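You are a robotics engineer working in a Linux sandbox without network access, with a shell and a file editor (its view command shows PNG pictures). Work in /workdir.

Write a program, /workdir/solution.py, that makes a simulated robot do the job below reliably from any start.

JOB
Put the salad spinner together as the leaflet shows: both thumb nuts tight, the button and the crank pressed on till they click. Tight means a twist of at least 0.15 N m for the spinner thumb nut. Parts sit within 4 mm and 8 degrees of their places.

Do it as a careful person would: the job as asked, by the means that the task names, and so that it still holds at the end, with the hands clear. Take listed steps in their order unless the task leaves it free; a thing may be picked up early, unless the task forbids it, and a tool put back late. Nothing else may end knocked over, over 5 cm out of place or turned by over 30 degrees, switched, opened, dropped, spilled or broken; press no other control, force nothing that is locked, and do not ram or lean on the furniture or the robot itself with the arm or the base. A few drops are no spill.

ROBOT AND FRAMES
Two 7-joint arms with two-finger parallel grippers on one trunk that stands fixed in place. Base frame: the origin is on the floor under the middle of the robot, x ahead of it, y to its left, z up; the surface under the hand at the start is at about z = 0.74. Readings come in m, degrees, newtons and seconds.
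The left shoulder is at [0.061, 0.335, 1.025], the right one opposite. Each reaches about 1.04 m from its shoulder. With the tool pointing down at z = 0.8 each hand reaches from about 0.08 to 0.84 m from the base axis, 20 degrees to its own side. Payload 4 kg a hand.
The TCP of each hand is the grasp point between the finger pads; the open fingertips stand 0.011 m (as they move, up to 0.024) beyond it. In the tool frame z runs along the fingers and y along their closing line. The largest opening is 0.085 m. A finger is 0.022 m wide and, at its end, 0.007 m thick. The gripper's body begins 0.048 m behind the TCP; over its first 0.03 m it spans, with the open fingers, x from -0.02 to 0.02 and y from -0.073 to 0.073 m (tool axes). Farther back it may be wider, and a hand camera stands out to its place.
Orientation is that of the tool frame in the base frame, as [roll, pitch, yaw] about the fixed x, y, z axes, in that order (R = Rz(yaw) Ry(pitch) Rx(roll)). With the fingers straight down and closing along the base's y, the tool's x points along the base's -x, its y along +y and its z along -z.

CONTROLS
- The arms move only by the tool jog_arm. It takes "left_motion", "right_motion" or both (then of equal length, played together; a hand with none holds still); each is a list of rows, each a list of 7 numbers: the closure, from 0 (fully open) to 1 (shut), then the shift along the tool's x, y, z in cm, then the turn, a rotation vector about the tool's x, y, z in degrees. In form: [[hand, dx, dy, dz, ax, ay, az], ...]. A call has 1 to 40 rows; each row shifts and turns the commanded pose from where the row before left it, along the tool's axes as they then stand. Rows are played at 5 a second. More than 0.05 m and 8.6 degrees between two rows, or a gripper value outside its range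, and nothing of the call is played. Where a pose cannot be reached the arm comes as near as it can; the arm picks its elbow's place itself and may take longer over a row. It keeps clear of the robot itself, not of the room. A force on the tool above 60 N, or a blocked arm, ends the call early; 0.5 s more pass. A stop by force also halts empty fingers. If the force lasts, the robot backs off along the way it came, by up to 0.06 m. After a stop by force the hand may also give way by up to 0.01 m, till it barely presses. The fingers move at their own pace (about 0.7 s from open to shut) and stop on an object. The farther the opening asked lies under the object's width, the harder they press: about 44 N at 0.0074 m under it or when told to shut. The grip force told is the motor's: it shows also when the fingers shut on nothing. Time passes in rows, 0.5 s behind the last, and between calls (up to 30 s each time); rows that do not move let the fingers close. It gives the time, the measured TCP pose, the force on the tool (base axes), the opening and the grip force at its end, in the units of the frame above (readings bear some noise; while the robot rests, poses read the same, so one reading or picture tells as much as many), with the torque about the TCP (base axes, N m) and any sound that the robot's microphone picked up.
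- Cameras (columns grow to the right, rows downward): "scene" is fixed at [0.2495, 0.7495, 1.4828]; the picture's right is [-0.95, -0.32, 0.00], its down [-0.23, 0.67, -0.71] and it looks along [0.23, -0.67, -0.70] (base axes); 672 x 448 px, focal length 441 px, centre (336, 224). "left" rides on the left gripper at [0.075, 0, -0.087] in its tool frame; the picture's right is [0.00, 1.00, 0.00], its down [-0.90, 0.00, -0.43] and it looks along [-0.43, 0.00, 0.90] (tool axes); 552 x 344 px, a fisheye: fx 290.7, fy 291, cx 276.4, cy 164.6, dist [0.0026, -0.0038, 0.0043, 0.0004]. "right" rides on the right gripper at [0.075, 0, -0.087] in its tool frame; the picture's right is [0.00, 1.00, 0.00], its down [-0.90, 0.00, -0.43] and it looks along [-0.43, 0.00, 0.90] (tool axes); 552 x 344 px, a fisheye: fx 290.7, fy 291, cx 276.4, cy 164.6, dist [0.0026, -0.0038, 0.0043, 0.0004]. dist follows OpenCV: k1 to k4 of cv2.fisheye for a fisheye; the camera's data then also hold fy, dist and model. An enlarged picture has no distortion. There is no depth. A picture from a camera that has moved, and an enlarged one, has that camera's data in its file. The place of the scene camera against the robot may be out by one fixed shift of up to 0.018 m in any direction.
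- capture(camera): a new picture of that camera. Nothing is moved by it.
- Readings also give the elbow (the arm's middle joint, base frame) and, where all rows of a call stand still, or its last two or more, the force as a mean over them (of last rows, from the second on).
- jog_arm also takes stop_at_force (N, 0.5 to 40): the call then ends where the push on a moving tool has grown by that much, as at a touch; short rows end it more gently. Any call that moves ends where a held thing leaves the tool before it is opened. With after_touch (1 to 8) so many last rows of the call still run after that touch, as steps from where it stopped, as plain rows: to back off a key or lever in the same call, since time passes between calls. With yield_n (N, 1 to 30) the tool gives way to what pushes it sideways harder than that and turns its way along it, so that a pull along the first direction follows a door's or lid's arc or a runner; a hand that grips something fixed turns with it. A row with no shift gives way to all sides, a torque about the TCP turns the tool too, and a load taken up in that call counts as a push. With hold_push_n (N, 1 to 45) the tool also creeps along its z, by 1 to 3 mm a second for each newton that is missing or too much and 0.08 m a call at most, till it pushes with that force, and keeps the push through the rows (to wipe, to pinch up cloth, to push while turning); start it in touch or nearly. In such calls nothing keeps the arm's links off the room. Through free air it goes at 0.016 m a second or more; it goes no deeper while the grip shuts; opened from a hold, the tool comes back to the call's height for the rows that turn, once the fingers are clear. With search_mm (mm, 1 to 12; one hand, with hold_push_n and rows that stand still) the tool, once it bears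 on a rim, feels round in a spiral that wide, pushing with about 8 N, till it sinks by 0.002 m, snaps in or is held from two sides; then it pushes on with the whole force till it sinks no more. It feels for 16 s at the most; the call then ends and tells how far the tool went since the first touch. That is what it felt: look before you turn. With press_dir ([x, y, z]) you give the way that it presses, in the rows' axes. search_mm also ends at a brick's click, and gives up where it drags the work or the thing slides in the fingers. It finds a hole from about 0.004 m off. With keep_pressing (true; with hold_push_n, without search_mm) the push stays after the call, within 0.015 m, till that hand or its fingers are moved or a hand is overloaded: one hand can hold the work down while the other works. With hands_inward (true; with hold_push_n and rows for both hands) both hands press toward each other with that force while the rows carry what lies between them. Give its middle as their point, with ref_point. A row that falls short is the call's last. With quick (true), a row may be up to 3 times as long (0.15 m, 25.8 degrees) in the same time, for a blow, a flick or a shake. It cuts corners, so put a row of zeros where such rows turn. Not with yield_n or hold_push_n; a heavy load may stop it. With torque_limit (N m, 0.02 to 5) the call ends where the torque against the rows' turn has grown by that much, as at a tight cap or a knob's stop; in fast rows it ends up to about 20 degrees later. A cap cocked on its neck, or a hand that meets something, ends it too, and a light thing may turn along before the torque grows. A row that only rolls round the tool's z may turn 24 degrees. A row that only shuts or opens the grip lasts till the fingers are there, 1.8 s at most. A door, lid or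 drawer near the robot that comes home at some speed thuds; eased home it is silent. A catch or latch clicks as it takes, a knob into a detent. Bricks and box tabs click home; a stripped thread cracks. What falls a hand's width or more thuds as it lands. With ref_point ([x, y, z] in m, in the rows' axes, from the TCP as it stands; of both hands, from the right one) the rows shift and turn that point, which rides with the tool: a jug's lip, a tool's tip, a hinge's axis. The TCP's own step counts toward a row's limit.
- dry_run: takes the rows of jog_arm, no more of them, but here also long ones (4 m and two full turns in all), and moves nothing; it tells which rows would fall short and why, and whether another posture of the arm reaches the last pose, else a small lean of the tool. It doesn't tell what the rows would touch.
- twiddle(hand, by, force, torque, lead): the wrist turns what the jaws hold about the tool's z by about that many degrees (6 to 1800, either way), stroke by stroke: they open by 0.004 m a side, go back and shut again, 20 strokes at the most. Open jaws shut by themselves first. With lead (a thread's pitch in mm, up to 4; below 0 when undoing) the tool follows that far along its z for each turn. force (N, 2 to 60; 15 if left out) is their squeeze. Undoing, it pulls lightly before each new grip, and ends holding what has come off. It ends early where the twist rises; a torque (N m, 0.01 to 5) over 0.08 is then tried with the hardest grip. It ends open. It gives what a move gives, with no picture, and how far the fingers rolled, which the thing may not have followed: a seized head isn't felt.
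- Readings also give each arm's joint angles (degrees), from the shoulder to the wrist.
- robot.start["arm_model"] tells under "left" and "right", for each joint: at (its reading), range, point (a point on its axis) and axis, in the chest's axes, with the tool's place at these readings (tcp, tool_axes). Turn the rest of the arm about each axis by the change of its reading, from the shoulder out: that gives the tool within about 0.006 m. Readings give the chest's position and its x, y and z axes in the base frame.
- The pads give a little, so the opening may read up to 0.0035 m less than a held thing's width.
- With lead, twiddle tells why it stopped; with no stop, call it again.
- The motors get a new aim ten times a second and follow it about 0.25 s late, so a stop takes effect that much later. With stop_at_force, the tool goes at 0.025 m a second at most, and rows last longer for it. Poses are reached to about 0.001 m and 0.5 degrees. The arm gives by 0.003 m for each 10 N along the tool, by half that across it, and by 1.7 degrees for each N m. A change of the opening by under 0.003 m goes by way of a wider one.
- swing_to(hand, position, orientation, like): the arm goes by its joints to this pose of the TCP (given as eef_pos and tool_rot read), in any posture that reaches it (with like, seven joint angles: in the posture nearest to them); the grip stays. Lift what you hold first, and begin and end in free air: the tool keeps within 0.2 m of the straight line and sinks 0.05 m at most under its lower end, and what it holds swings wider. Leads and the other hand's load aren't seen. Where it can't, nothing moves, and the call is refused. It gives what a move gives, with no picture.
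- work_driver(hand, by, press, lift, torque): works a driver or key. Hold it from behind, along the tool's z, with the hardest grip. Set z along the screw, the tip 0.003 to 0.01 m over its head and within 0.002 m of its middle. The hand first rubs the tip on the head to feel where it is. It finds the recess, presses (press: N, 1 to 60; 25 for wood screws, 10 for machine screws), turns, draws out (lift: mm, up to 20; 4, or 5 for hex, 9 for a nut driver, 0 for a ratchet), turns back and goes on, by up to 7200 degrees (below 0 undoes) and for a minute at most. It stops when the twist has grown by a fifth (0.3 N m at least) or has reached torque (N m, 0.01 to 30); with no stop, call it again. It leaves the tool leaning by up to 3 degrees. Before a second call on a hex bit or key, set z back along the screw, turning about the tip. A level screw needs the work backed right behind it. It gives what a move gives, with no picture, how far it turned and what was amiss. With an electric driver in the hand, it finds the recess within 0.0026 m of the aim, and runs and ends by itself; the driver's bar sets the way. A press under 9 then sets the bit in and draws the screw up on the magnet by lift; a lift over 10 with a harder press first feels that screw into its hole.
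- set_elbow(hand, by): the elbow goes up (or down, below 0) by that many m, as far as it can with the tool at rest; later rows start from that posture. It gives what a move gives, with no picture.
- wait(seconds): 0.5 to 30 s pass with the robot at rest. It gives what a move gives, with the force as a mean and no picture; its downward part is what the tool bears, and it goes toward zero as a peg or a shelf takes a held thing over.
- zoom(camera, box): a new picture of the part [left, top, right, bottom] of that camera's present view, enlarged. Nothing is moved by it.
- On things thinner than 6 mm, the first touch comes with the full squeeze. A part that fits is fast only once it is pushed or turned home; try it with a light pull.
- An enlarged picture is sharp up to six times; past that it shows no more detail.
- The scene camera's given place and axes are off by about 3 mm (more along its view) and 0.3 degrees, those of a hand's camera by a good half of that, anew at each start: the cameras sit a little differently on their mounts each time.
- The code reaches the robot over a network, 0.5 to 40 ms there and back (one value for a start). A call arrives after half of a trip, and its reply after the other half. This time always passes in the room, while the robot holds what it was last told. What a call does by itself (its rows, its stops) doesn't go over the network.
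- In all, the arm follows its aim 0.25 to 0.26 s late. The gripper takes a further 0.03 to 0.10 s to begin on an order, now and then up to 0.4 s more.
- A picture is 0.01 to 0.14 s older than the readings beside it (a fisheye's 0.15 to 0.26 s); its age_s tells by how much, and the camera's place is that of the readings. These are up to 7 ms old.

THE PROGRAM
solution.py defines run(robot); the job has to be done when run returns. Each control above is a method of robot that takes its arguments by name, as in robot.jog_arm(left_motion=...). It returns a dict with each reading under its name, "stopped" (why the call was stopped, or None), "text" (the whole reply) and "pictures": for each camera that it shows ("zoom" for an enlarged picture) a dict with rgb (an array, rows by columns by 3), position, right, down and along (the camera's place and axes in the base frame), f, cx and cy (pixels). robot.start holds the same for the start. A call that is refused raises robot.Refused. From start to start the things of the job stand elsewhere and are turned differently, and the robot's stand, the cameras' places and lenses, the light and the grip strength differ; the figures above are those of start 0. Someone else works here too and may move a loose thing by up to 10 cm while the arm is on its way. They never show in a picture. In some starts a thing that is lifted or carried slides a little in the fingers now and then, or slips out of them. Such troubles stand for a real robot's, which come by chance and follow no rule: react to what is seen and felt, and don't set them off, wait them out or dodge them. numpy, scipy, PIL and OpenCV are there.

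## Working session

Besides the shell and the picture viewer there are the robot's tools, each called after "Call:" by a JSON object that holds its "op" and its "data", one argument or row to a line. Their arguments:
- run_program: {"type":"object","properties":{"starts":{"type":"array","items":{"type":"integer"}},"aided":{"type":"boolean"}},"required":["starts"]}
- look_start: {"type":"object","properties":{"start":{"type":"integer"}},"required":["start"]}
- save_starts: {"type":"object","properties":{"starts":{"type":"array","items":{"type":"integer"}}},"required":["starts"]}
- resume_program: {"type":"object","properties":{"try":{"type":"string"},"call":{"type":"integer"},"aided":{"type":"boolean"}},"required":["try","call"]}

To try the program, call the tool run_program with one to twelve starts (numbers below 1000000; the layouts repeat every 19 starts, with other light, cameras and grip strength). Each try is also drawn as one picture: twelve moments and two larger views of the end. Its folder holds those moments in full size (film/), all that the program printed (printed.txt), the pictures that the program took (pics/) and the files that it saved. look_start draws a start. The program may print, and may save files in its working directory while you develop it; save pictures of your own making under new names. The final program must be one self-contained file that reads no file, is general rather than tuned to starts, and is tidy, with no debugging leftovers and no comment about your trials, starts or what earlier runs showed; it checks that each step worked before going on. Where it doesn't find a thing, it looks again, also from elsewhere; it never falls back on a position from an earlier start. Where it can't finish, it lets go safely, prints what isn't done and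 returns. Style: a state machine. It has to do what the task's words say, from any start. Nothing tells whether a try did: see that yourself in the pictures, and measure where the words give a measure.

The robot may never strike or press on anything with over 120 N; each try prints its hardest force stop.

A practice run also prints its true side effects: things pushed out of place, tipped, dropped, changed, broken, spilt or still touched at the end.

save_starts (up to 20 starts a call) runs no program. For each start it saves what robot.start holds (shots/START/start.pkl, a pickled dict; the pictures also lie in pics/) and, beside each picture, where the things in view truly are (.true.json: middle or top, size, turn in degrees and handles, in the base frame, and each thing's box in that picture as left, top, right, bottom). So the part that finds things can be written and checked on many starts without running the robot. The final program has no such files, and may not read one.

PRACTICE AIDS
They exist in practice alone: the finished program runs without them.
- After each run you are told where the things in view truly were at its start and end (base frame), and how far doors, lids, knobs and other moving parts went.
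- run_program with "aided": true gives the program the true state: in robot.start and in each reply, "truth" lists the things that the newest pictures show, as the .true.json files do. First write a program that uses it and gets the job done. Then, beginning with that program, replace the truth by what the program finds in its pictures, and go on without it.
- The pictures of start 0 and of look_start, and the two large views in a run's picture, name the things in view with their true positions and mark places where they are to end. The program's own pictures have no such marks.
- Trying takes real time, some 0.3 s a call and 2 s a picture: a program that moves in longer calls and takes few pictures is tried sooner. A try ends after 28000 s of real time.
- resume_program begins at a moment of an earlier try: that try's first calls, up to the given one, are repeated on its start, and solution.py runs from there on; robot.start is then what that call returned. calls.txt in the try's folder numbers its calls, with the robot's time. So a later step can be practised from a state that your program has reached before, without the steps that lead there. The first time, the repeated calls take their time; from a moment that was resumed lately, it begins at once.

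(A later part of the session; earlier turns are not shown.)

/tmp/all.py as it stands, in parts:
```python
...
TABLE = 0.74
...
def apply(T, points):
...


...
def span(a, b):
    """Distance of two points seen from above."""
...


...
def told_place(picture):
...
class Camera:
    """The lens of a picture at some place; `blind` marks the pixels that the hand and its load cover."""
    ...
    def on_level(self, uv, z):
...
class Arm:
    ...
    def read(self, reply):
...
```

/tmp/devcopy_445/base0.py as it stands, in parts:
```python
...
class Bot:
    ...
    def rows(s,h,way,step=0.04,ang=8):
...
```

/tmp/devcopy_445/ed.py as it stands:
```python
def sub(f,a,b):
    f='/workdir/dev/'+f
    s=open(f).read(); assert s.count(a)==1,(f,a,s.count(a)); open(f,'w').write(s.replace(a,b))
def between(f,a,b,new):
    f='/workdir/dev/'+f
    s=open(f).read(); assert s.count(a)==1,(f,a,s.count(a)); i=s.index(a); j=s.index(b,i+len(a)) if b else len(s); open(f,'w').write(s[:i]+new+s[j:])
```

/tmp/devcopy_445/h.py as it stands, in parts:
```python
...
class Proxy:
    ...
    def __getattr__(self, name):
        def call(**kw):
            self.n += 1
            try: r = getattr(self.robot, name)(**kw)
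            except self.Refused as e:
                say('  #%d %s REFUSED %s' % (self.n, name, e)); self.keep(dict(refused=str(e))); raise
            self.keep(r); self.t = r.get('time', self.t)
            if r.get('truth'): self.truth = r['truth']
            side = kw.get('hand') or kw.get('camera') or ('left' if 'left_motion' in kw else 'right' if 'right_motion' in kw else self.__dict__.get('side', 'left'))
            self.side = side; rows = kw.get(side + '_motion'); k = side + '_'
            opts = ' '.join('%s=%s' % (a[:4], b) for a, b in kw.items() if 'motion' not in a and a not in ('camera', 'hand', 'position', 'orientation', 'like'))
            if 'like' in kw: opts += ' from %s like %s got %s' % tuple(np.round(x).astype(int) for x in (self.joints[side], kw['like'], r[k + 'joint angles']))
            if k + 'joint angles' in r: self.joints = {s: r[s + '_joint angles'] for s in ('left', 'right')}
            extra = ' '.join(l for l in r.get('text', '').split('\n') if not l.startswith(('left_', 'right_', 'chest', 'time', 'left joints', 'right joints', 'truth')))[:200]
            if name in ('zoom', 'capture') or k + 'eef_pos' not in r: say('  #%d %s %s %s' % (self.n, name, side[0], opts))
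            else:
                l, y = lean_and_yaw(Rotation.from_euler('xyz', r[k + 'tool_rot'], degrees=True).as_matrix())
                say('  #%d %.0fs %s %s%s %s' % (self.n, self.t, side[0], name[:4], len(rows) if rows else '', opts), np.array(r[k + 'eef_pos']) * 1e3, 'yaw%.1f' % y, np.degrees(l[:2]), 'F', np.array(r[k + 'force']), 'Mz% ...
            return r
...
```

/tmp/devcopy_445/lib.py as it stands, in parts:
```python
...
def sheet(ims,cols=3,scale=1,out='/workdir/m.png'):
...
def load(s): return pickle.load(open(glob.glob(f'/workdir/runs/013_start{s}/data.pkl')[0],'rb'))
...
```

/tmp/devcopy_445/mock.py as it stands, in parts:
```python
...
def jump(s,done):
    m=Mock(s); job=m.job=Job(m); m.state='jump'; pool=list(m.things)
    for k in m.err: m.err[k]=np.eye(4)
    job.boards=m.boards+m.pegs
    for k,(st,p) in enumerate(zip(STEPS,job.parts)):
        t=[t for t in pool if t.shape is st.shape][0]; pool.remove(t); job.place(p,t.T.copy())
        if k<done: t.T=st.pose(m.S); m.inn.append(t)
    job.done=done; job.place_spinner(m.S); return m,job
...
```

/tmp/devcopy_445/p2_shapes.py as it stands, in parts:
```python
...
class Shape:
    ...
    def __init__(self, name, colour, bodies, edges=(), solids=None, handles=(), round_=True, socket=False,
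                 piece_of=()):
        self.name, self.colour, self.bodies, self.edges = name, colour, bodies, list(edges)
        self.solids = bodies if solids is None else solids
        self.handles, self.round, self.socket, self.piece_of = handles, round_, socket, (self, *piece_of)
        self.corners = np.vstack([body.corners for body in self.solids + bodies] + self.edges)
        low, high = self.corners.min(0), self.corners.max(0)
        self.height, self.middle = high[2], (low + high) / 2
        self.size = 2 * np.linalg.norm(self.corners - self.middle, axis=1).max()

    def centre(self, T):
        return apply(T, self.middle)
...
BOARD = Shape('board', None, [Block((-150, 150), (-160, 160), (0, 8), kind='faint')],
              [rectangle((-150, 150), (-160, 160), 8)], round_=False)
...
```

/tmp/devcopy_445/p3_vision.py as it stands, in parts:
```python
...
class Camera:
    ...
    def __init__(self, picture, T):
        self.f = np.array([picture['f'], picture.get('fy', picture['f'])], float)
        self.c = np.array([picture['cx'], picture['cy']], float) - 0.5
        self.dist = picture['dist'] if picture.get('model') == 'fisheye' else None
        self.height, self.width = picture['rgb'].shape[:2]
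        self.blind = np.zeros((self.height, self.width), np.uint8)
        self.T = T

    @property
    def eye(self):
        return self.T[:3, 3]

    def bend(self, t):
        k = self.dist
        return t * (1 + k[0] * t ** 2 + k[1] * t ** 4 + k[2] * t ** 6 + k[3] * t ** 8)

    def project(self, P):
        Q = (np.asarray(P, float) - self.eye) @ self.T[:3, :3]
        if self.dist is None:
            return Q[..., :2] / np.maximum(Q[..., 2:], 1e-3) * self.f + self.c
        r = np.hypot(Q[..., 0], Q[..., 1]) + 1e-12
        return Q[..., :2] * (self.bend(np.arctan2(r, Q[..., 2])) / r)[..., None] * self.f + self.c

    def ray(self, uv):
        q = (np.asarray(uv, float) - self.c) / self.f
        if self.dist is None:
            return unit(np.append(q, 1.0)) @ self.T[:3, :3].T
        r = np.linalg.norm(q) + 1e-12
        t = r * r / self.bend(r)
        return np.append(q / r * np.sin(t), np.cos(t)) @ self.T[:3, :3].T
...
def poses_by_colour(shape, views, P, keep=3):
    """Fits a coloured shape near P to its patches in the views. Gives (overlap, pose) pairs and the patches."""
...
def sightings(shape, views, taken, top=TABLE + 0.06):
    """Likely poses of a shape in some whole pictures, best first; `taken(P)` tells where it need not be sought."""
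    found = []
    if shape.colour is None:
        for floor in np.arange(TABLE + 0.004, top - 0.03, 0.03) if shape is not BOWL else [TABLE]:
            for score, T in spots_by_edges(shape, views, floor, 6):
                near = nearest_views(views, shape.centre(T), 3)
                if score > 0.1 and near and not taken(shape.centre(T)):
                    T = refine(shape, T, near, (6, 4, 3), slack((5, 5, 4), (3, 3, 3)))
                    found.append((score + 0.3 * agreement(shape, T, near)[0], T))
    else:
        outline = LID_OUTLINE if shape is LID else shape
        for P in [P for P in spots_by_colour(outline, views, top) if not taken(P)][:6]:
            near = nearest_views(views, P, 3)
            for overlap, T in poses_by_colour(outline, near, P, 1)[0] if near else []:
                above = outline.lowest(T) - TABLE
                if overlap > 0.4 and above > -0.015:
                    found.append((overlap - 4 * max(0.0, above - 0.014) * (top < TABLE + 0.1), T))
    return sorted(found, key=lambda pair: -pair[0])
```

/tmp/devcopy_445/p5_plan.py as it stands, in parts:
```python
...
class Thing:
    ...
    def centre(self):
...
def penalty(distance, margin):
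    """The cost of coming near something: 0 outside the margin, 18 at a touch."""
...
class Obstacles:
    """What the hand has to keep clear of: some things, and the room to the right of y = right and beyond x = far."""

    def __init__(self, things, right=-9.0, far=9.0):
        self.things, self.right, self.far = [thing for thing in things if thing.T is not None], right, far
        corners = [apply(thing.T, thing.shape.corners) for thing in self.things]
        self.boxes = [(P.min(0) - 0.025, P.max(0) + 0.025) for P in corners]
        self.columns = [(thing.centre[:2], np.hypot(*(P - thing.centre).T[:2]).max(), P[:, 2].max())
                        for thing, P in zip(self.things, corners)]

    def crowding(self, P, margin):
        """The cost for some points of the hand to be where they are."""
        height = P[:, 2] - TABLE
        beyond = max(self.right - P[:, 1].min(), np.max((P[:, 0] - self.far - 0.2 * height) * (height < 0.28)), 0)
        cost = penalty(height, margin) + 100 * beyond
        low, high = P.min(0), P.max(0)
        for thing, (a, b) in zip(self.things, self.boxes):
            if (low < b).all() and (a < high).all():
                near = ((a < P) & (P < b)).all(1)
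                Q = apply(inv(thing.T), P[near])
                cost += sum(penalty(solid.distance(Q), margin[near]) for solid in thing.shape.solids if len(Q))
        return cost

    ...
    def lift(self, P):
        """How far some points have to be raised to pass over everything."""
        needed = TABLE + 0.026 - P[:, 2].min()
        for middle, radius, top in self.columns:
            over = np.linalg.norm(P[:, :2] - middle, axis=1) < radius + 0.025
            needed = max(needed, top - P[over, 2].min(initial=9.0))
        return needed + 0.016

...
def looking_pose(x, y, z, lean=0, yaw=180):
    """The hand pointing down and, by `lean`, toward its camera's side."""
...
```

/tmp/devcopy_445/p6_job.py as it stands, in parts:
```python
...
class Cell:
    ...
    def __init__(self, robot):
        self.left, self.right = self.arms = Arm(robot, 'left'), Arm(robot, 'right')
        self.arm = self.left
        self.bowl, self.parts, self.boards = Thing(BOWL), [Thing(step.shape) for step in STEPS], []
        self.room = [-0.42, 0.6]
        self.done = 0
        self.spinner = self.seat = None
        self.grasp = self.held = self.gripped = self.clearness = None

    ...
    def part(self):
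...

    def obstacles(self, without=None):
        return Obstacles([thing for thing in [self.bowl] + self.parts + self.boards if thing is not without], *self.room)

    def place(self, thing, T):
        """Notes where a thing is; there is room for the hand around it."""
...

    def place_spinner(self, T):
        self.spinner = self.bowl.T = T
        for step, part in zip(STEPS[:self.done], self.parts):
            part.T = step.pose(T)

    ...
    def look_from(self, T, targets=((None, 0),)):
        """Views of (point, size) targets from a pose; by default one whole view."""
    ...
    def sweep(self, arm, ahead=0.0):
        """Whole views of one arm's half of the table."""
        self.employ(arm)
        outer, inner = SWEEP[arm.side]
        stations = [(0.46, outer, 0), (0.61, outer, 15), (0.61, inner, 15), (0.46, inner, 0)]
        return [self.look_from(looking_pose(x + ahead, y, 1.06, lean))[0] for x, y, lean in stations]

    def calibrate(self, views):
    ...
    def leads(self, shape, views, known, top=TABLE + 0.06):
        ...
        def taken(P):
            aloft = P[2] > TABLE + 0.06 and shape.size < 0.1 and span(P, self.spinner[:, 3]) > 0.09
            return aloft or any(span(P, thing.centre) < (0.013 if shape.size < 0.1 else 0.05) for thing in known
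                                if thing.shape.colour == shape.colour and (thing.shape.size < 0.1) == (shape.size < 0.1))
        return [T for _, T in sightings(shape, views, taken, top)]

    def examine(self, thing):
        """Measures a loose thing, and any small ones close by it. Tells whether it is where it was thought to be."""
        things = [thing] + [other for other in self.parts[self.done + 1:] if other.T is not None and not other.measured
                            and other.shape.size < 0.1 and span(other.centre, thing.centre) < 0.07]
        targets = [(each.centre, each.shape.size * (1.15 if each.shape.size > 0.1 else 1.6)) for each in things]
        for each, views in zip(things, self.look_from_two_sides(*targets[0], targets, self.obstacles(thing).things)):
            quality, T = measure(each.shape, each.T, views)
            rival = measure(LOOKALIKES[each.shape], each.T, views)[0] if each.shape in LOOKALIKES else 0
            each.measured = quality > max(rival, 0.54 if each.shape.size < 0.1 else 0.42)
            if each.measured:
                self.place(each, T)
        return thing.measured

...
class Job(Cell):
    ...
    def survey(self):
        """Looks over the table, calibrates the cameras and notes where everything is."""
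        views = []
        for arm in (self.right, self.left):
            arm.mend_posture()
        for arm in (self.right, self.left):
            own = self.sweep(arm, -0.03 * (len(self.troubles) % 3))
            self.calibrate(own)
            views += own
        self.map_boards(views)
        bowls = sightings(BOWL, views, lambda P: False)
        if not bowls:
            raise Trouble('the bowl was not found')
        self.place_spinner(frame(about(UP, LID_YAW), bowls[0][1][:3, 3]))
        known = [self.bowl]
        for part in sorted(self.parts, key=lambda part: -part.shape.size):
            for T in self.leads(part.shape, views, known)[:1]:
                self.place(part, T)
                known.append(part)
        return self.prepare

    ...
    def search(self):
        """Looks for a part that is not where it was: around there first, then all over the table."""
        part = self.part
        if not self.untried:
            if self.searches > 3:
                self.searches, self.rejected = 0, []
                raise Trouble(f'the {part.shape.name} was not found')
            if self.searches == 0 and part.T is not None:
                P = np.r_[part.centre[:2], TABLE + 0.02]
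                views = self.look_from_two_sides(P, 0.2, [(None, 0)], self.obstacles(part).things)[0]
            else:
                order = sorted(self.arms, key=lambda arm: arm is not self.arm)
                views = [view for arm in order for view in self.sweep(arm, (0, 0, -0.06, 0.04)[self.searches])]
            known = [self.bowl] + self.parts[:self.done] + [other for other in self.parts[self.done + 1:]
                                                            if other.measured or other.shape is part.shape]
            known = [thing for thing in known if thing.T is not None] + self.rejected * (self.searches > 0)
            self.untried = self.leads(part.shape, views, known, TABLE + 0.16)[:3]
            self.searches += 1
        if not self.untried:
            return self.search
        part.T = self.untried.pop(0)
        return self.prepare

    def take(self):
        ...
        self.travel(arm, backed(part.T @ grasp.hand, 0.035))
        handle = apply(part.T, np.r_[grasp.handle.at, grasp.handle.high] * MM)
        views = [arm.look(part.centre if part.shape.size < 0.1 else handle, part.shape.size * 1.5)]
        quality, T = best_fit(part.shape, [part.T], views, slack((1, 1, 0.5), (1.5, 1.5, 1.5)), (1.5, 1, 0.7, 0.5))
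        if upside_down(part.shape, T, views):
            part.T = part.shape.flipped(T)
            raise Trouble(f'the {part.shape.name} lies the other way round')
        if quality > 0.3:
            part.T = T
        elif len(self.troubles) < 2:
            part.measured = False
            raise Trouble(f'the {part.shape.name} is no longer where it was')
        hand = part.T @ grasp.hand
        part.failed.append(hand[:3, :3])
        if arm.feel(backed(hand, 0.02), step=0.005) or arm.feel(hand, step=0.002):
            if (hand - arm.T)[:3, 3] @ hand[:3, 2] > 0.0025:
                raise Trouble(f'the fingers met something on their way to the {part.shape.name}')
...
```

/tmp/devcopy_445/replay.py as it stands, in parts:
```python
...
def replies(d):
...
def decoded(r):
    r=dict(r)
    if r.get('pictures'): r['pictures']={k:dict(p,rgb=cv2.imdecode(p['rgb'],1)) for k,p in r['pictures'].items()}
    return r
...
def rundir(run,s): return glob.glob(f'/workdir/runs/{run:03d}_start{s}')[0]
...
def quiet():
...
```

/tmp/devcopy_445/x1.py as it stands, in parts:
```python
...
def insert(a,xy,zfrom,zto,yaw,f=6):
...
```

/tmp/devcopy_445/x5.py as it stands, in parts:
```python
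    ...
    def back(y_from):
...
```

```bash
cd /workdir/runs; grep "==\|sightings pivot\|measure\|plan_" 018_start12/log.txt | cut -c1-220; cat /tmp/mk1.txt | grep -v survey$
```

```text
== 0 pivot bush survey call 0
    sightings pivot bush [('0.47', array([ 707.5, -137.2,  752.5])), ('0.46', array([ 707.3, -136. ,  752.3])), ('0.42', array([ 479.4, -225.9,  753.5])), ('0.41', array([ 480.5, -226.1,  754.3]))]
== 0 pivot bush prepare call 61
== 0 pivot bush find call 87
    measure[examine] q0.00 pivot bush c[ 707.5 -137.2  752.5] foot744.5 tilt0.0 yaw-1.1 | err [ 477.5 -479.2    4.5] true tilt 0 yaw 130.0
    measure[examine] q0.00 thumb nut c[ 707.5 -137.2  751.5] foot744.5 tilt0.0 yaw-1.1 | err [ 140.5 -182.2    4.5] true tilt 0 yaw 16.0
== 0 pivot bush search call 93
    sightings pivot bush [('0.68', array([554.7, 200.5, 746.2])), ('0.67', array([555.4, 199.7, 746.3])), ('0.67', array([ 765.7, -170.3,  811.1])), ('0.67', array([741.6,  44.1, 742.2]))]
== 0 pivot bush prepare call 99
== 0 pivot bush find call 108
    measure[examine] q0.44 pivot bush c[554.4 192.3 767.7] foot762.2 tilt46.1 yaw8.7 | err [ 324.4 -149.7   16.4] true tilt 0 yaw 130.0
    measure[examine] q0.73 thumb nut c[552.7 194.  755.7] foot748.7 tilt0.0 yaw8.5 | err [-0.3 -0.   0.7] true tilt 0 yaw 21.0
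    measure[examine] q0.74 thumb nut c[552.8 194.1 755.6] foot748.6 tilt0.0 yaw8.5 | err [-0.2  0.1  0.6] true tilt 0 yaw 21.0
    measure[examine] q0.44 pivot bush c[553.9 192.1 763.4] foot758.6 tilt53.2 yaw-3.6 | err [ 323.9 -149.9   12.2] true tilt 0 yaw 130.0
== 0 pivot bush search call 116
== 0 pivot bush prepare call 116
== 0 pivot bush find call 116
    measure[examine] q0.43 pivot bush c[553.4 197.5 766.9] foot763.1 tilt61.5 yaw5.9 | err [ 323.4 -144.5   16.1] true tilt 0 yaw 130.0
    measure[examine] q0.74 thumb nut c[552.8 193.8 755. ] foot748.0 tilt0.0 yaw8.5 | err [-0.2 -0.2  0. ] true tilt 0 yaw 21.0
== 0 pivot bush search call 122
== 0 pivot bush prepare call 122
== 0 pivot bush find call 130
    measure[examine] q0.00 pivot bush c[ 765.7 -170.3  811.1] foot803.1 tilt0.0 yaw3.0 | err [ 535.7 -512.3   63.1] true tilt 0 yaw 130.0
    measure[examine] q0.00 thumb nut c[ 765.7 -170.3  810.1] foot803.1 tilt0.0 yaw3.0 | err [ 198.7 -215.3   63.1] true tilt 0 yaw 16.0
== 0 pivot bush search call 137
    sightings pivot bush [('0.62', array([567. ,  43.3, 753.1])), ('0.53', array([568.9,  42.6, 754.7]))]
== 0 pivot bush prepare call 166
== 0 pivot bush find call 172
    measure[examine] q0.43 pivot bush c[569.5  44.7 755.9] foot752.0 tilt61.4 yaw-38.4 | err [ 339.5 -297.3    5. ] true tilt 0 yaw 130.0
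    measure[examine] q0.76 thumb nut c[567.1  44.5 747. ] foot740.0 tilt0.0 yaw5.2 | err [ 0.1 -0.5 -0. ] true tilt 0 yaw 16.0
    measure[examine] q0.76 thumb nut c[567.   44.5 747.2] foot740.2 tilt0.0 yaw3.1 | err [ 0.  -0.5  0.2] true tilt 0 yaw 16.0
    measure[examine] q0.42 pivot bush c[566.9  42.2 755. ] foot754.8 tilt88.6 yaw-13.8 | err [ 336.9 -299.8    6.8] true tilt 0 yaw 130.0
== 0 pivot bush search call 180
== 0 pivot bush prepare call 180
== 0 pivot bush find call 180
    measure[examine] q0.43 pivot bush c[564.8  45.6 752.1] foot747.7 tilt56.1 yaw12.5 | err [ 334.8 -296.4    1. ] true tilt 0 yaw 130.0
    measure[examine] q0.76 thumb nut c[567.   44.4 746.8] foot739.8 tilt0.0 yaw-17.3 | err [-0.  -0.6 -0.2] true tilt 0 yaw 16.0
== 0 pivot bush search call 186
    sightings pivot bush [('0.74', array([230.8, 341.6, 745.5])), ('0.71', array([230.4, 341.7, 744.4]))]
== 0 pivot bush prepare call 214
== 0 pivot bush find call 223
    measure[examine] q0.76 pivot bush c[230.  341.7 748.1] foot740.1 tilt0.0 yaw-21.8 | err [ 0.  -0.3  0.1] true tilt 0 yaw 130.0
    measure[examine] q0.49 thumb nut c[229.1 343.1 752. ] foot751.6 tilt86.3 yaw78.0 | err [-323.9  149.1   -8.5] true tilt 0 yaw 21.0
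    plan_fitting None 4.9s
    plan_turning ('w', 0.016, 'gap', 0.03, 'tcp', array([ 7.2,  2.6, 30.5]), 'lean 28', 'slant 28') 3.0s
== 0 pivot bush take call 232
== 0 pivot bush put_down call 243
    plan_putting_down pivot bush c[435.6 239.9 753.5] foot745.5 tilt0.0 yaw-20.0
== 0 pivot bush prepare call 250
== 0 pivot bush find call 250
    measure[examine] q0.75 pivot bush c[435.5 239.3 756.2] foot748.2 tilt0.0 yaw-44.9 | err [ 0.5 -0.7  0.2] true tilt 0 yaw 132.0
    measure[examine] q0.47 thumb nut c[435.1 237.9 754.5] foot753.6 tilt82.5 yaw-37.4 | err [-117.9   43.9   -6.2] true tilt 0 yaw 21.0
    plan_fitting ('w', 0.016, 'gap', 0.03, 'tcp', array([ 0. ,  0. , 31.4]), 'lean 0', 'slant 0') 0.5s
== 0 pivot bush take call 258
== 0 pivot bush carry call 269
== 0 pivot bush fit call 273
== 0 pivot bush check call 282
== 1 basket prepare call 291
== 1 basket find call 291
    measure[examine] q0.73 basket c[516.9 388.1 786.7] foot747.7 tilt0.0 yaw1.8 | err [-0.1  0.1 -0.3] true tilt 0 yaw 147.0
    plan_fitting ('w', 0.028, 'gap', 0.042, 'tcp', array([ 0.,  0., 30.]), 'lean 0', 'slant 0') 0.3s
== 1 basket take call 298
== 1 basket carry call 309
== 1 basket fit call 313
== 1 basket check call 321
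== 2 drive disc prepare call 330
   WARN step 0 effort left 16 [-27.  68.  53.  30. 112. 323.] put_down
The salad spinner is put together.
16 done 13 sim 928 s calls 725 pics 152 cpu 240 0:survey(22) 0:put_down(2) 5:put_down(1) 12:put_down(1) 12:put_down(5) 12:find(28) 13:finish(0)
The salad spinner is put together.
17 done 13 sim 799 s calls 646 pics 134 cpu 228 0:survey(40) 0:find(14) 13:finish(0)
   TROUBLE 8 find the gear cover cannot be reached where it is
   TROUBLE 8 take the gear cover is no longer where it was
The salad spinner is put together.
18 done 13 sim 850 s calls 690 pics 145 cpu 221 0:survey(24) 8:recover(0) 8:recover(0) 12:find(12) 13:finish(0)
   TROUBLE 7 take the fingers did not close well on the brake plunger
The salad spinner is put together.
8 done 13 sim 913 s calls 738 pics 147 cpu 204 0:survey(22) 7:recover(0) 7:put_down(1) 7:put_down(2) 13:finish(0)
```

```bash
cd /workdir/dev; cat > /tmp/s1.py <<'E'
import json,glob,numpy as np,pickle
np.set_printoptions(precision=3,suppress=True,linewidth=200)
for s in range(19):
    d=f'/workdir/shots/{s}'; tr=[]
    for c in ('scene','left','right'):
        for t in json.load(open(f'{d}/pics/000_{c}.true.json'))['things']:
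            if not any(k['name']==t['name'] and np.linalg.norm(np.subtract(k['centre'],t['centre']))<.004 for k in tr): tr.append(t)
    g=[t for t in tr if 'grey' in t['name']][0]; G=np.array(g['centre']); L=[t for t in tr if 'leaflet' in t['name']]
    P=np.array([t['centre'] for t in tr if 'board' not in t['name'] and 'leaflet' not in t['name']])-G
    if s==0: print(L)
    print(s,G[:2],P.min(0)[:2],P.max(0)[:2],[(np.array(t['centre'])-G)[:2] for t in L],end=' | ' if s%2==0 else '\n')
E
python3 /tmp/s1.py; cat > /tmp/s8.py <<'E'
from replay import *
quiet()
R=replies(rundir(18,12)); ims=[]
for n,r in R.items():
    if n and r.get('pictures') and 'zoom' not in r['pictures'] and (n<70 or 186<n<214):
        k=list(r['pictures'])[0]; p=decoded(r)['pictures'][k]
        if k=='left' and p['position'][0]<.6 or n<12 and p['position'][0]>.6: ims.append(p['rgb'][...,::-1].copy())
        for t in r.get('truth',[]):
            if 'leaflet' in t['name']: L=t
print(L); sheet(ims[:6],3,.75)
E
./py /tmp/s8.py
```

```text
[]
0 [ 0.471 -0.345] [-0.167 -0.193] [0.144 0.796] [] | 1 [ 0.57  -0.338] [-0.16 -0.27] [0.143 0.773] []
2 [ 0.471 -0.145] [-0.191 -0.195] [0.113 0.657] [] | 3 [ 0.471 -0.245] [-0.189 -0.187] [0.138 0.707] []
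4 [ 0.471 -0.245] [-0.19  -0.208] [0.142 0.695] [] | 5 [ 0.471 -0.295] [-0.177 -0.179] [0.151 0.684] []
6 [ 0.471 -0.295] [-0.179 -0.212] [0.148 0.738] [] | 7 [ 0.421 -0.395] [-0.188 -0.234] [0.137 0.691] []
8 [ 0.521 -0.395] [-0.169 -0.238] [0.127 0.753] [] | 9 [ 0.421 -0.295] [-0.177 -0.268] [0.157 0.812] []
10 [ 0.471 -0.295] [-0.171 -0.258] [0.14  0.749] [] | 11 [ 0.421 -0.295] [-0.155 -0.16 ] [0.154 0.818] []
12 [ 0.419 -0.3  ] [-0.189 -0.144] [0.148 0.688] [] | 13 [ 0.521 -0.345] [-0.183 -0.181] [0.131 0.691] []
14 [ 0.421 -0.295] [-0.151 -0.211] [0.152 0.66 ] [] | 15 [ 0.471 -0.245] [-0.171 -0.194] [0.165 0.778] []
16 [ 0.421 -0.345] [-0.167 -0.225] [0.18  0.735] [] | 17 [ 0.414 -0.24 ] [-0.147 -0.165] [0.133 0.691] []
18 [ 0.421 -0.245] [-0.194 -0.159] [0.126 0.751] [] | {'name': 'salad spinner leaflet', 'centre': [0.701, -0.077, 0.873], 'size': [0.42, 0.193, 0.265], 'yaw': -91.0, 'tilt': 0, 'foot_top_z': [0.74, 1.005]}
```

View /workdir/m.png

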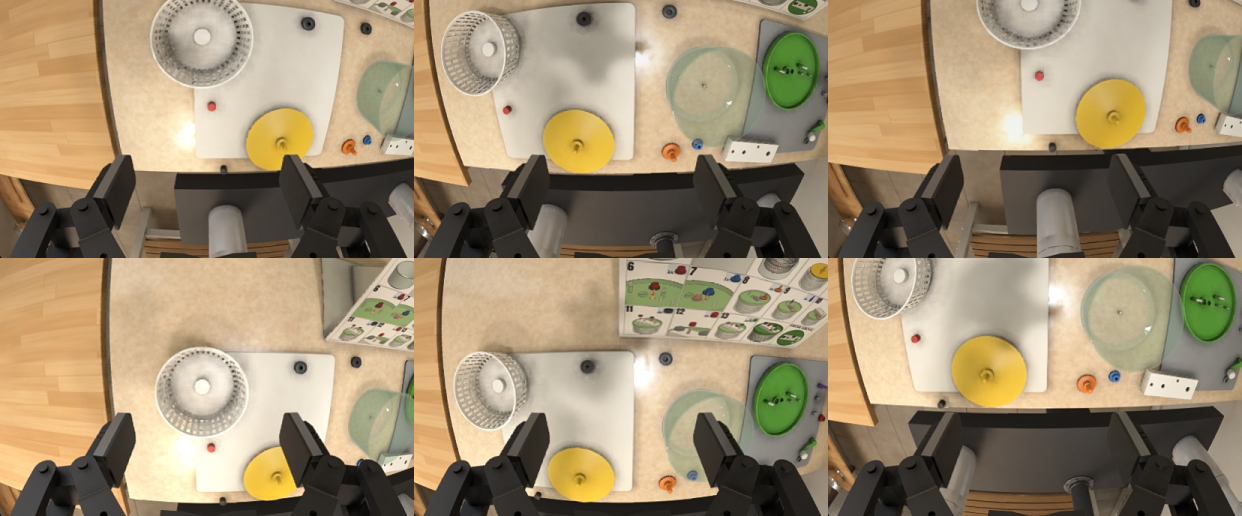

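```bash
cd /workdir/dev; cat > /tmp/s9.py <<'E'
from lib import *
np.set_printoptions(precision=3)
st=pickle.load(open('/workdir/shots/0/start.pkl','rb')); p=st['pictures']['scene']; c=Camera(p,told_place(p))
for uv,z in (((146,112),1.005),((246,36),1.005),((231,221),.745),((165,207),.745)): print(uv,c.on_level(uv,z))
im=cv2.resize(p['rgb'][20:250,120:340,::-1],None,fx=3,fy=3); cv2.imwrite('/workdir/m.png',im)
E
./py /tmp/s9.py; grep -ho "leaflet middle \[[^]]*\]" -r /workdir/runs/*/printed.txt 2>/dev/null | head -3; python3 - <<'E'
import sys; sys.path.insert(0,'/workdir/dev')
import pickle,glob,numpy as np
for f in sorted(glob.glob('/workdir/runs/01[58]_start*/replies.pkl')):
    o=open(f,'rb'); L=G=B=None
    try:
        for i in range(80):
            n,r=pickle.load(o)
            for t in r.get('truth',[]):
                if 'leaflet' in t['name']: L=t
                if 'grey' in t['name']: G=t
                if 'bowl' in t['name']: B=t
    except EOFError: pass
    if L: print(f[14:26],np.round(np.subtract(L['centre'],G['centre'])[:2],3),L['size'],L['yaw'],'bowl',np.round(np.subtract(B['centre'],G['centre'])[:2],3))
E
```

```text
(146, 112) [0.881 0.113 1.005]
(246, 36) [ 0.865 -0.304  1.005]
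(231, 221) [0.729 0.12  0.745]
(165, 207) [0.907 0.128 0.745]
015_start0/r [0.334 0.268] [0.42, 0.193, 0.265] -92.0 bowl [-0.087  0.27 ]
015_start2/r [0.339 0.272] [0.42, 0.193, 0.265] -92.0 bowl [0.032 0.274]
015_start3/r [0.354 0.307] [0.42, 0.193, 0.265] -102.0 bowl [0.073 0.272]
015_start7/r [0.294 0.314] [0.42, 0.193, 0.265] -94.0 bowl [0.004 0.264]
018_start0/r [0.334 0.268] [0.42, 0.193, 0.265] -92.0 bowl [-0.087  0.27 ]
018_start12/ [0.282 0.223] [0.42, 0.193, 0.265] -91.0 bowl [0.012 0.269]
018_start2/r [0.339 0.272] [0.42, 0.193, 0.265] -92.0 bowl [0.032 0.275]
```

View /workdir/m.png

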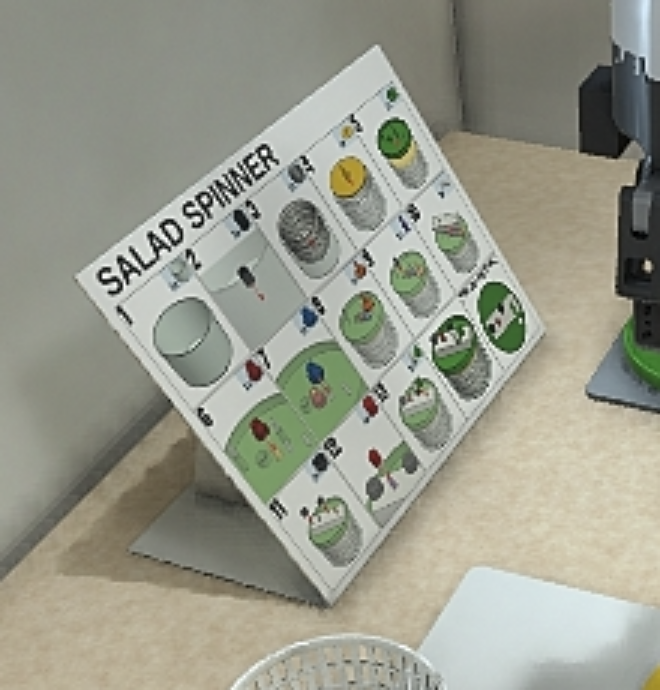

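```bash
cd /workdir/dev; python3 - <<'E'
from ed import *
f='p5_plan.py'
sub(f,'''    """What the hand has to keep clear of: some things, and the room to the right of y = right and beyond x = far."""
''','''    """What the hand has to keep clear of: some things, a wall that may stand at y = right, and the leaflet, which
    may rise from x = far and leans back."""
    LEAFLET_SLOPE, LEAFLET_HEIGHT = 0.55, 0.265
''')
sub(f,"""        height = P[:, 2] - TABLE
        beyond = max(self.right - P[:, 1].min(), np.max((P[:, 0] - self.far - 0.2 * height) * (height < 0.28)), 0)
        cost = penalty(height, margin) + 100 * beyond
""","""        cost = penalty(P[:, 2] - self.ground(P), margin) + 300 * max(self.right - P[:, 1].min(), 0)
""")
sub(f,'''    def crowding(self, P, margin):''','''    def ground(self, P):
        """The height of the table, or of the leaflet, under some points."""
        return TABLE + np.clip((P[:, 0] - self.far) / self.LEAFLET_SLOPE, 0, self.LEAFLET_HEIGHT)

    def crowding(self, P, margin):''')
sub(f,"        needed = TABLE + 0.026 - P[:, 2].min()\n","        needed = (np.maximum(self.ground(P), TABLE + 0.026) - P[:, 2]).max()\n")
f='p6_job.py'
sub(f,"        self.room = [-0.42, 0.6]\n","")
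between(f,"    def obstacles(self, without=None):","    def place_spinner(self, T):",'''    @property
    def room(self):
        """How far to the right, and how far ahead, the hand may go: a little beyond what it is working with."""
        near = [thing for thing in [self.bowl] + self.parts[self.done:self.done + 1] if thing.T is not None]
        P = np.vstack([[0.5, -0.35, TABLE]] + [apply(thing.T, thing.shape.corners) for thing in near + self.boards])
        right = P[:, 1].min() - 0.08
        if len(self.boards) > 2:
            right = max(right, min(apply(board.T, BOARD.corners)[:, 1].min() for board in self.boards) - 0.2)
        return right, P[:, 0].max() + 0.02

    def obstacles(self, without=None):
        return Obstacles([thing for thing in [self.bowl] + self.parts + self.boards if thing is not without], *self.room)

''')
sub(f,"                self.place(each, T)\n","                each.T = T\n")
sub(f,"                self.place(part, T)\n","                part.T = T\n")
sub(f,"""        stations = [(0.46, outer, 0), (0.61, outer, 15), (0.61, inner, 15), (0.46, inner, 0)]
        return [self.look_from(looking_pose(x + ahead, y, 1.06, lean))[0] for x, y, lean in stations]
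""","""        rows = [(0.36, 0), (0.48, 3), (0.61, 15)]
        stations = [(x, outer, lean) for x, lean in rows] + [(x, inner, lean) for x, lean in rows[::-1]]
        return [self.look_from(looking_pose(x + ahead, y, 1.06, lean))[0] for x, y, lean in stations]
""")
sub(f,"""            aloft = P[2] > TABLE + 0.06 and shape.size < 0.1 and span(P, self.spinner[:, 3]) > 0.09
            return aloft or any(span(P, thing.centre) < (0.013 if shape.size < 0.1 else 0.05) for thing in known
                                if thing.shape.colour == shape.colour and (thing.shape.size < 0.1) == (shape.size < 0.1))
        return [T for _, T in sightings(shape, views, taken, top)]
""","""            aloft = P[2] > TABLE + 0.06 and shape.small and span(P, self.spinner[:, 3]) > 0.09
            return aloft or any(span(P, thing.centre) < (0.013 if shape.small else 0.05) for thing in known
                                if (thing.shape.colour, thing.shape.small) == (shape.colour, shape.small))

        def worth(pair):
            \"\"\"The pictures on the leaflet look like parts; they lie beyond the boards.\"\"\"
            return pair[0] - 3 * max(0.0, shape.centre(pair[1])[0] - far)

        far = max([apply(board.T, BOARD.corners)[:, 0].max() for board in self.boards[:2]], default=0.7) + 0.04
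        found = [pair for pair in sightings(shape, views, taken, top) if not taken(shape.centre(pair[1]))]
        return [T for _, T in sorted(found, key=worth, reverse=True)]
""")
sub(f,"""            known = [self.bowl] + self.parts[:self.done] + [other for other in self.parts[self.done + 1:]
                                                            if other.measured or other.shape is part.shape]
""","""            known = [self.bowl] + self.parts[:self.done] + [other for other in self.parts[self.done + 1:]
                                                            if other.measured or self.searches < 2
                                                            or other.shape is part.shape]
""")
sub(f,"(0, 0, -0.06, 0.04)[self.searches]","(0, 0, -0.05, 0.03)[self.searches]")
f='p3_vision.py'
sub(f,"for overlap, T in poses_by_colour(outline, near, P, 1)[0] if near else []:","for overlap, T in poses_by_colour(outline, near, P, 1)[0][:1] if near else []:")
sub('p2_shapes.py',"""        self.size = 2 * np.linalg.norm(self.corners - self.middle, axis=1).max()
""","""        self.size = 2 * np.linalg.norm(self.corners - self.middle, axis=1).max()
        self.small = self.size < 0.1
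""")
import re
for f in ('p3_vision.py','p5_plan.py','p6_job.py'):
    s=open(f).read(); s=re.sub(r'shape\.size < 0\.1\b','shape.small',s); open(f,'w').write(s)
sub('mock.py',"job.place(p,t.T.copy())","p.T=t.T.copy()")
E
grep -n "size > 0.1\b" p*.py; cat /tmp/mk1.txt | grep -v survey$ | tail -n +12
```

```text
p3_vision.py:367:    if shape.size > 0.1:
p5_plan.py:234:    elif thing.shape.size > 0.1:
p6_job.py:164:        targets = [(each.centre, each.shape.size * (1.15 if each.shape.size > 0.1 else 1.6)) for each in things]
8 done 13 sim 913 s calls 738 pics 147 cpu 204 0:survey(22) 7:recover(0) 7:put_down(1) 7:put_down(2) 13:finish(0)
```

```bash
cd /workdir/dev; pgrep -af mock.py; ls -la; wc -l p*.py; cat /tmp/mk1.txt | tail -60; cat build.sh
```

```text
total 284
drwxr-xr-x 4 agent agent  4096 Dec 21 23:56 .
drwxr-xr-x 9 agent agent  4096 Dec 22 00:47 ..
-rw-r--r-- 1 agent agent   278 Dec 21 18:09 Cl.pk
-rw-r--r-- 1 agent agent   278 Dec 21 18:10 Cr.pk
drwxr-xr-x 2 agent agent  4096 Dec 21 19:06 __pycache__
-rw-r--r-- 1 agent agent  2506 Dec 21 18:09 ba.py
-rw-r--r-- 1 agent agent  2984 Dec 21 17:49 base0.py
-rwxr-xr-x 1 agent agent   104 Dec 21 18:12 build.sh
-rw-r--r-- 1 agent agent   333 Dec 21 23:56 ed.py
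-rw-r--r-- 1 agent agent   305 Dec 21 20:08 flt.py
-rw-r--r-- 1 agent agent  7066 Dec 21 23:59 h.py
-rw-r--r-- 1 agent agent  2880 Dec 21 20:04 lib.py
-rw-r--r-- 1 agent agent  1321 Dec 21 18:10 m1.py
-rw-r--r-- 1 agent agent   473 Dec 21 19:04 m2.py
-rw-r--r-- 1 agent agent 12434 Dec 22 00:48 mock.py
drwxr-xr-x 2 agent agent  4096 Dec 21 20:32 old
-rw-r--r-- 1 agent agent  3571 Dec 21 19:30 old_shapes.py
-rw-r--r-- 1 agent agent  6241 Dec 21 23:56 p1_geo.py
-rw-r--r-- 1 agent agent  8695 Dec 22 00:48 p2_shapes.py
-rw-r--r-- 1 agent agent 30183 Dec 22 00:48 p3_vision.py
-rw-r--r-- 1 agent agent 10083 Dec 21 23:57 p4_arm.py
-rw-r--r-- 1 agent agent 14559 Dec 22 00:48 p5_plan.py
-rw-r--r-- 1 agent agent 30952 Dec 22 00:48 p6_job.py
-rwxr-xr-x 1 agent agent    88 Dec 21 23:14 py
-rw-r--r-- 1 agent agent   837 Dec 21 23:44 quals.py
-rw-r--r-- 1 agent agent  1511 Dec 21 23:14 replay.py
-rwxr-xr-x 1 agent agent   340 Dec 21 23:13 seg
-rw-r--r-- 1 agent agent   470 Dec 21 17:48 t1.py
-rw-r--r-- 1 agent agent  1563 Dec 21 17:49 t2.py
-rw-r--r-- 1 agent agent  1444 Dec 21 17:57 t3.py
-rw-r--r-- 1 agent agent  1340 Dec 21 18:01 t4.py
-rw-r--r-- 1 agent agent   680 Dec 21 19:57 t5.py
-rw-r--r-- 1 agent agent   684 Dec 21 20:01 t6.py
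-rw-r--r-- 1 agent agent   869 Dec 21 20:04 t7.py
-rw-r--r-- 1 agent agent   492 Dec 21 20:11 t8.py
-rw-r--r-- 1 agent agent   511 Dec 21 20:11 t9.py
-rw-r--r-- 1 agent agent   767 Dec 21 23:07 times.py
-rw-r--r-- 1 agent agent  2194 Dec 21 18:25 x1.py
-rw-r--r-- 1 agent agent  2343 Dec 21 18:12 x2.py
-rw-r--r-- 1 agent agent  1159 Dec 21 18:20 x3.py
-rw-r--r-- 1 agent agent   970 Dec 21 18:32 x4.py
-rw-r--r-- 1 agent agent  1121 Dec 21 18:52 x5.py
-rw-r--r-- 1 agent agent  2606 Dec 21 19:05 x6.py
-rw-r--r-- 1 agent agent  2615 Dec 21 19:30 x7.py
-rw-r--r-- 1 agent agent  2201 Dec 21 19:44 x8.py
   187 p1_geo.py
   171 p2_shapes.py
   615 p3_vision.py
   210 p4_arm.py
   297 p5_plan.py
   629 p6_job.py
  2109 total
   WARN step 0 effort right 35 [-6. 13. 88.  0. 78. 14.] survey
   WARN step 0 effort left 16 [-27.  68.  53.  30. 112. 323.] put_down
The salad spinner is put together.
16 done 13 sim 928 s calls 725 pics 152 cpu 240 0:survey(22) 0:put_down(2) 5:put_down(1) 12:put_down(1) 12:put_down(5) 12:find(28) 13:finish(0)
   WARN step 0 effort left 184 [-4. 12. 92.  0. 75. 12.] survey
   WARN step 0 effort right 80 [ 17.  23.  83.   0.  74. 336.] survey
The salad spinner is put together.
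17 done 13 sim 799 s calls 646 pics 134 cpu 228 0:survey(40) 0:find(14) 13:finish(0)
   WARN step 0 effort left 115 [-11.  18.  86.   0.  76.  19.] survey
   WARN step 0 effort right 65 [ 20.  25.  78.   0.  77. 333.] survey
   TROUBLE 8 find the gear cover cannot be reached where it is
   TROUBLE 8 take the gear cover is no longer where it was
The salad spinner is put together.
18 done 13 sim 850 s calls 690 pics 145 cpu 221 0:survey(24) 8:recover(0) 8:recover(0) 12:find(12) 13:finish(0)
   WARN step 0 effort left 41 [-25.  14.  81.   0.  85.  33.] survey
   WARN step 0 effort right 53 [ 22.  11.  81.   0.  88. 331.] survey
   TROUBLE 7 take the fingers did not close well on the brake plunger
The salad spinner is put together.
8 done 13 sim 913 s calls 738 pics 147 cpu 204 0:survey(22) 7:recover(0) 7:put_down(1) 7:put_down(2) 13:finish(0)
   WARN step 0 effort left 34 [-28.  31.  60.   0.  88.  35.] survey
   WARN step 0 effort right 149 [  8.  16.  92.   0.  72. 345.] survey
   TROUBLE 7 take the fingers did not close well on the brake plunger
   TROUBLE 7 take the fingers did not close well on the brake plunger
   WARN step 7 effort right 16 [-16.  23. 135. -63.  13. 140.] put_down
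   TROUBLE 7 take the fingers did not close well on the brake plunger
   TROUBLE 7 take the fingers did not close well on the brake plunger
The salad spinner is put together.
13 done 13 sim 1114 s calls 897 pics 177 cpu 273 0:survey(21) 7:recover(0) 7:recover(0) 7:put_down(3) 7:recover(0) 7:find(14) 7:put_down(1) 7:put_down(1) 7:find(14) 7:recover(0) 7:find(13) 7:put_down(1) 12:put_down(1) 12:put_down(3) 13:finish(0)
#!/bin/bash
cd /workdir/dev; cat p[0-9]*.py "$@" > ../solution.py; python3 -m py_compile ../solution.py
```

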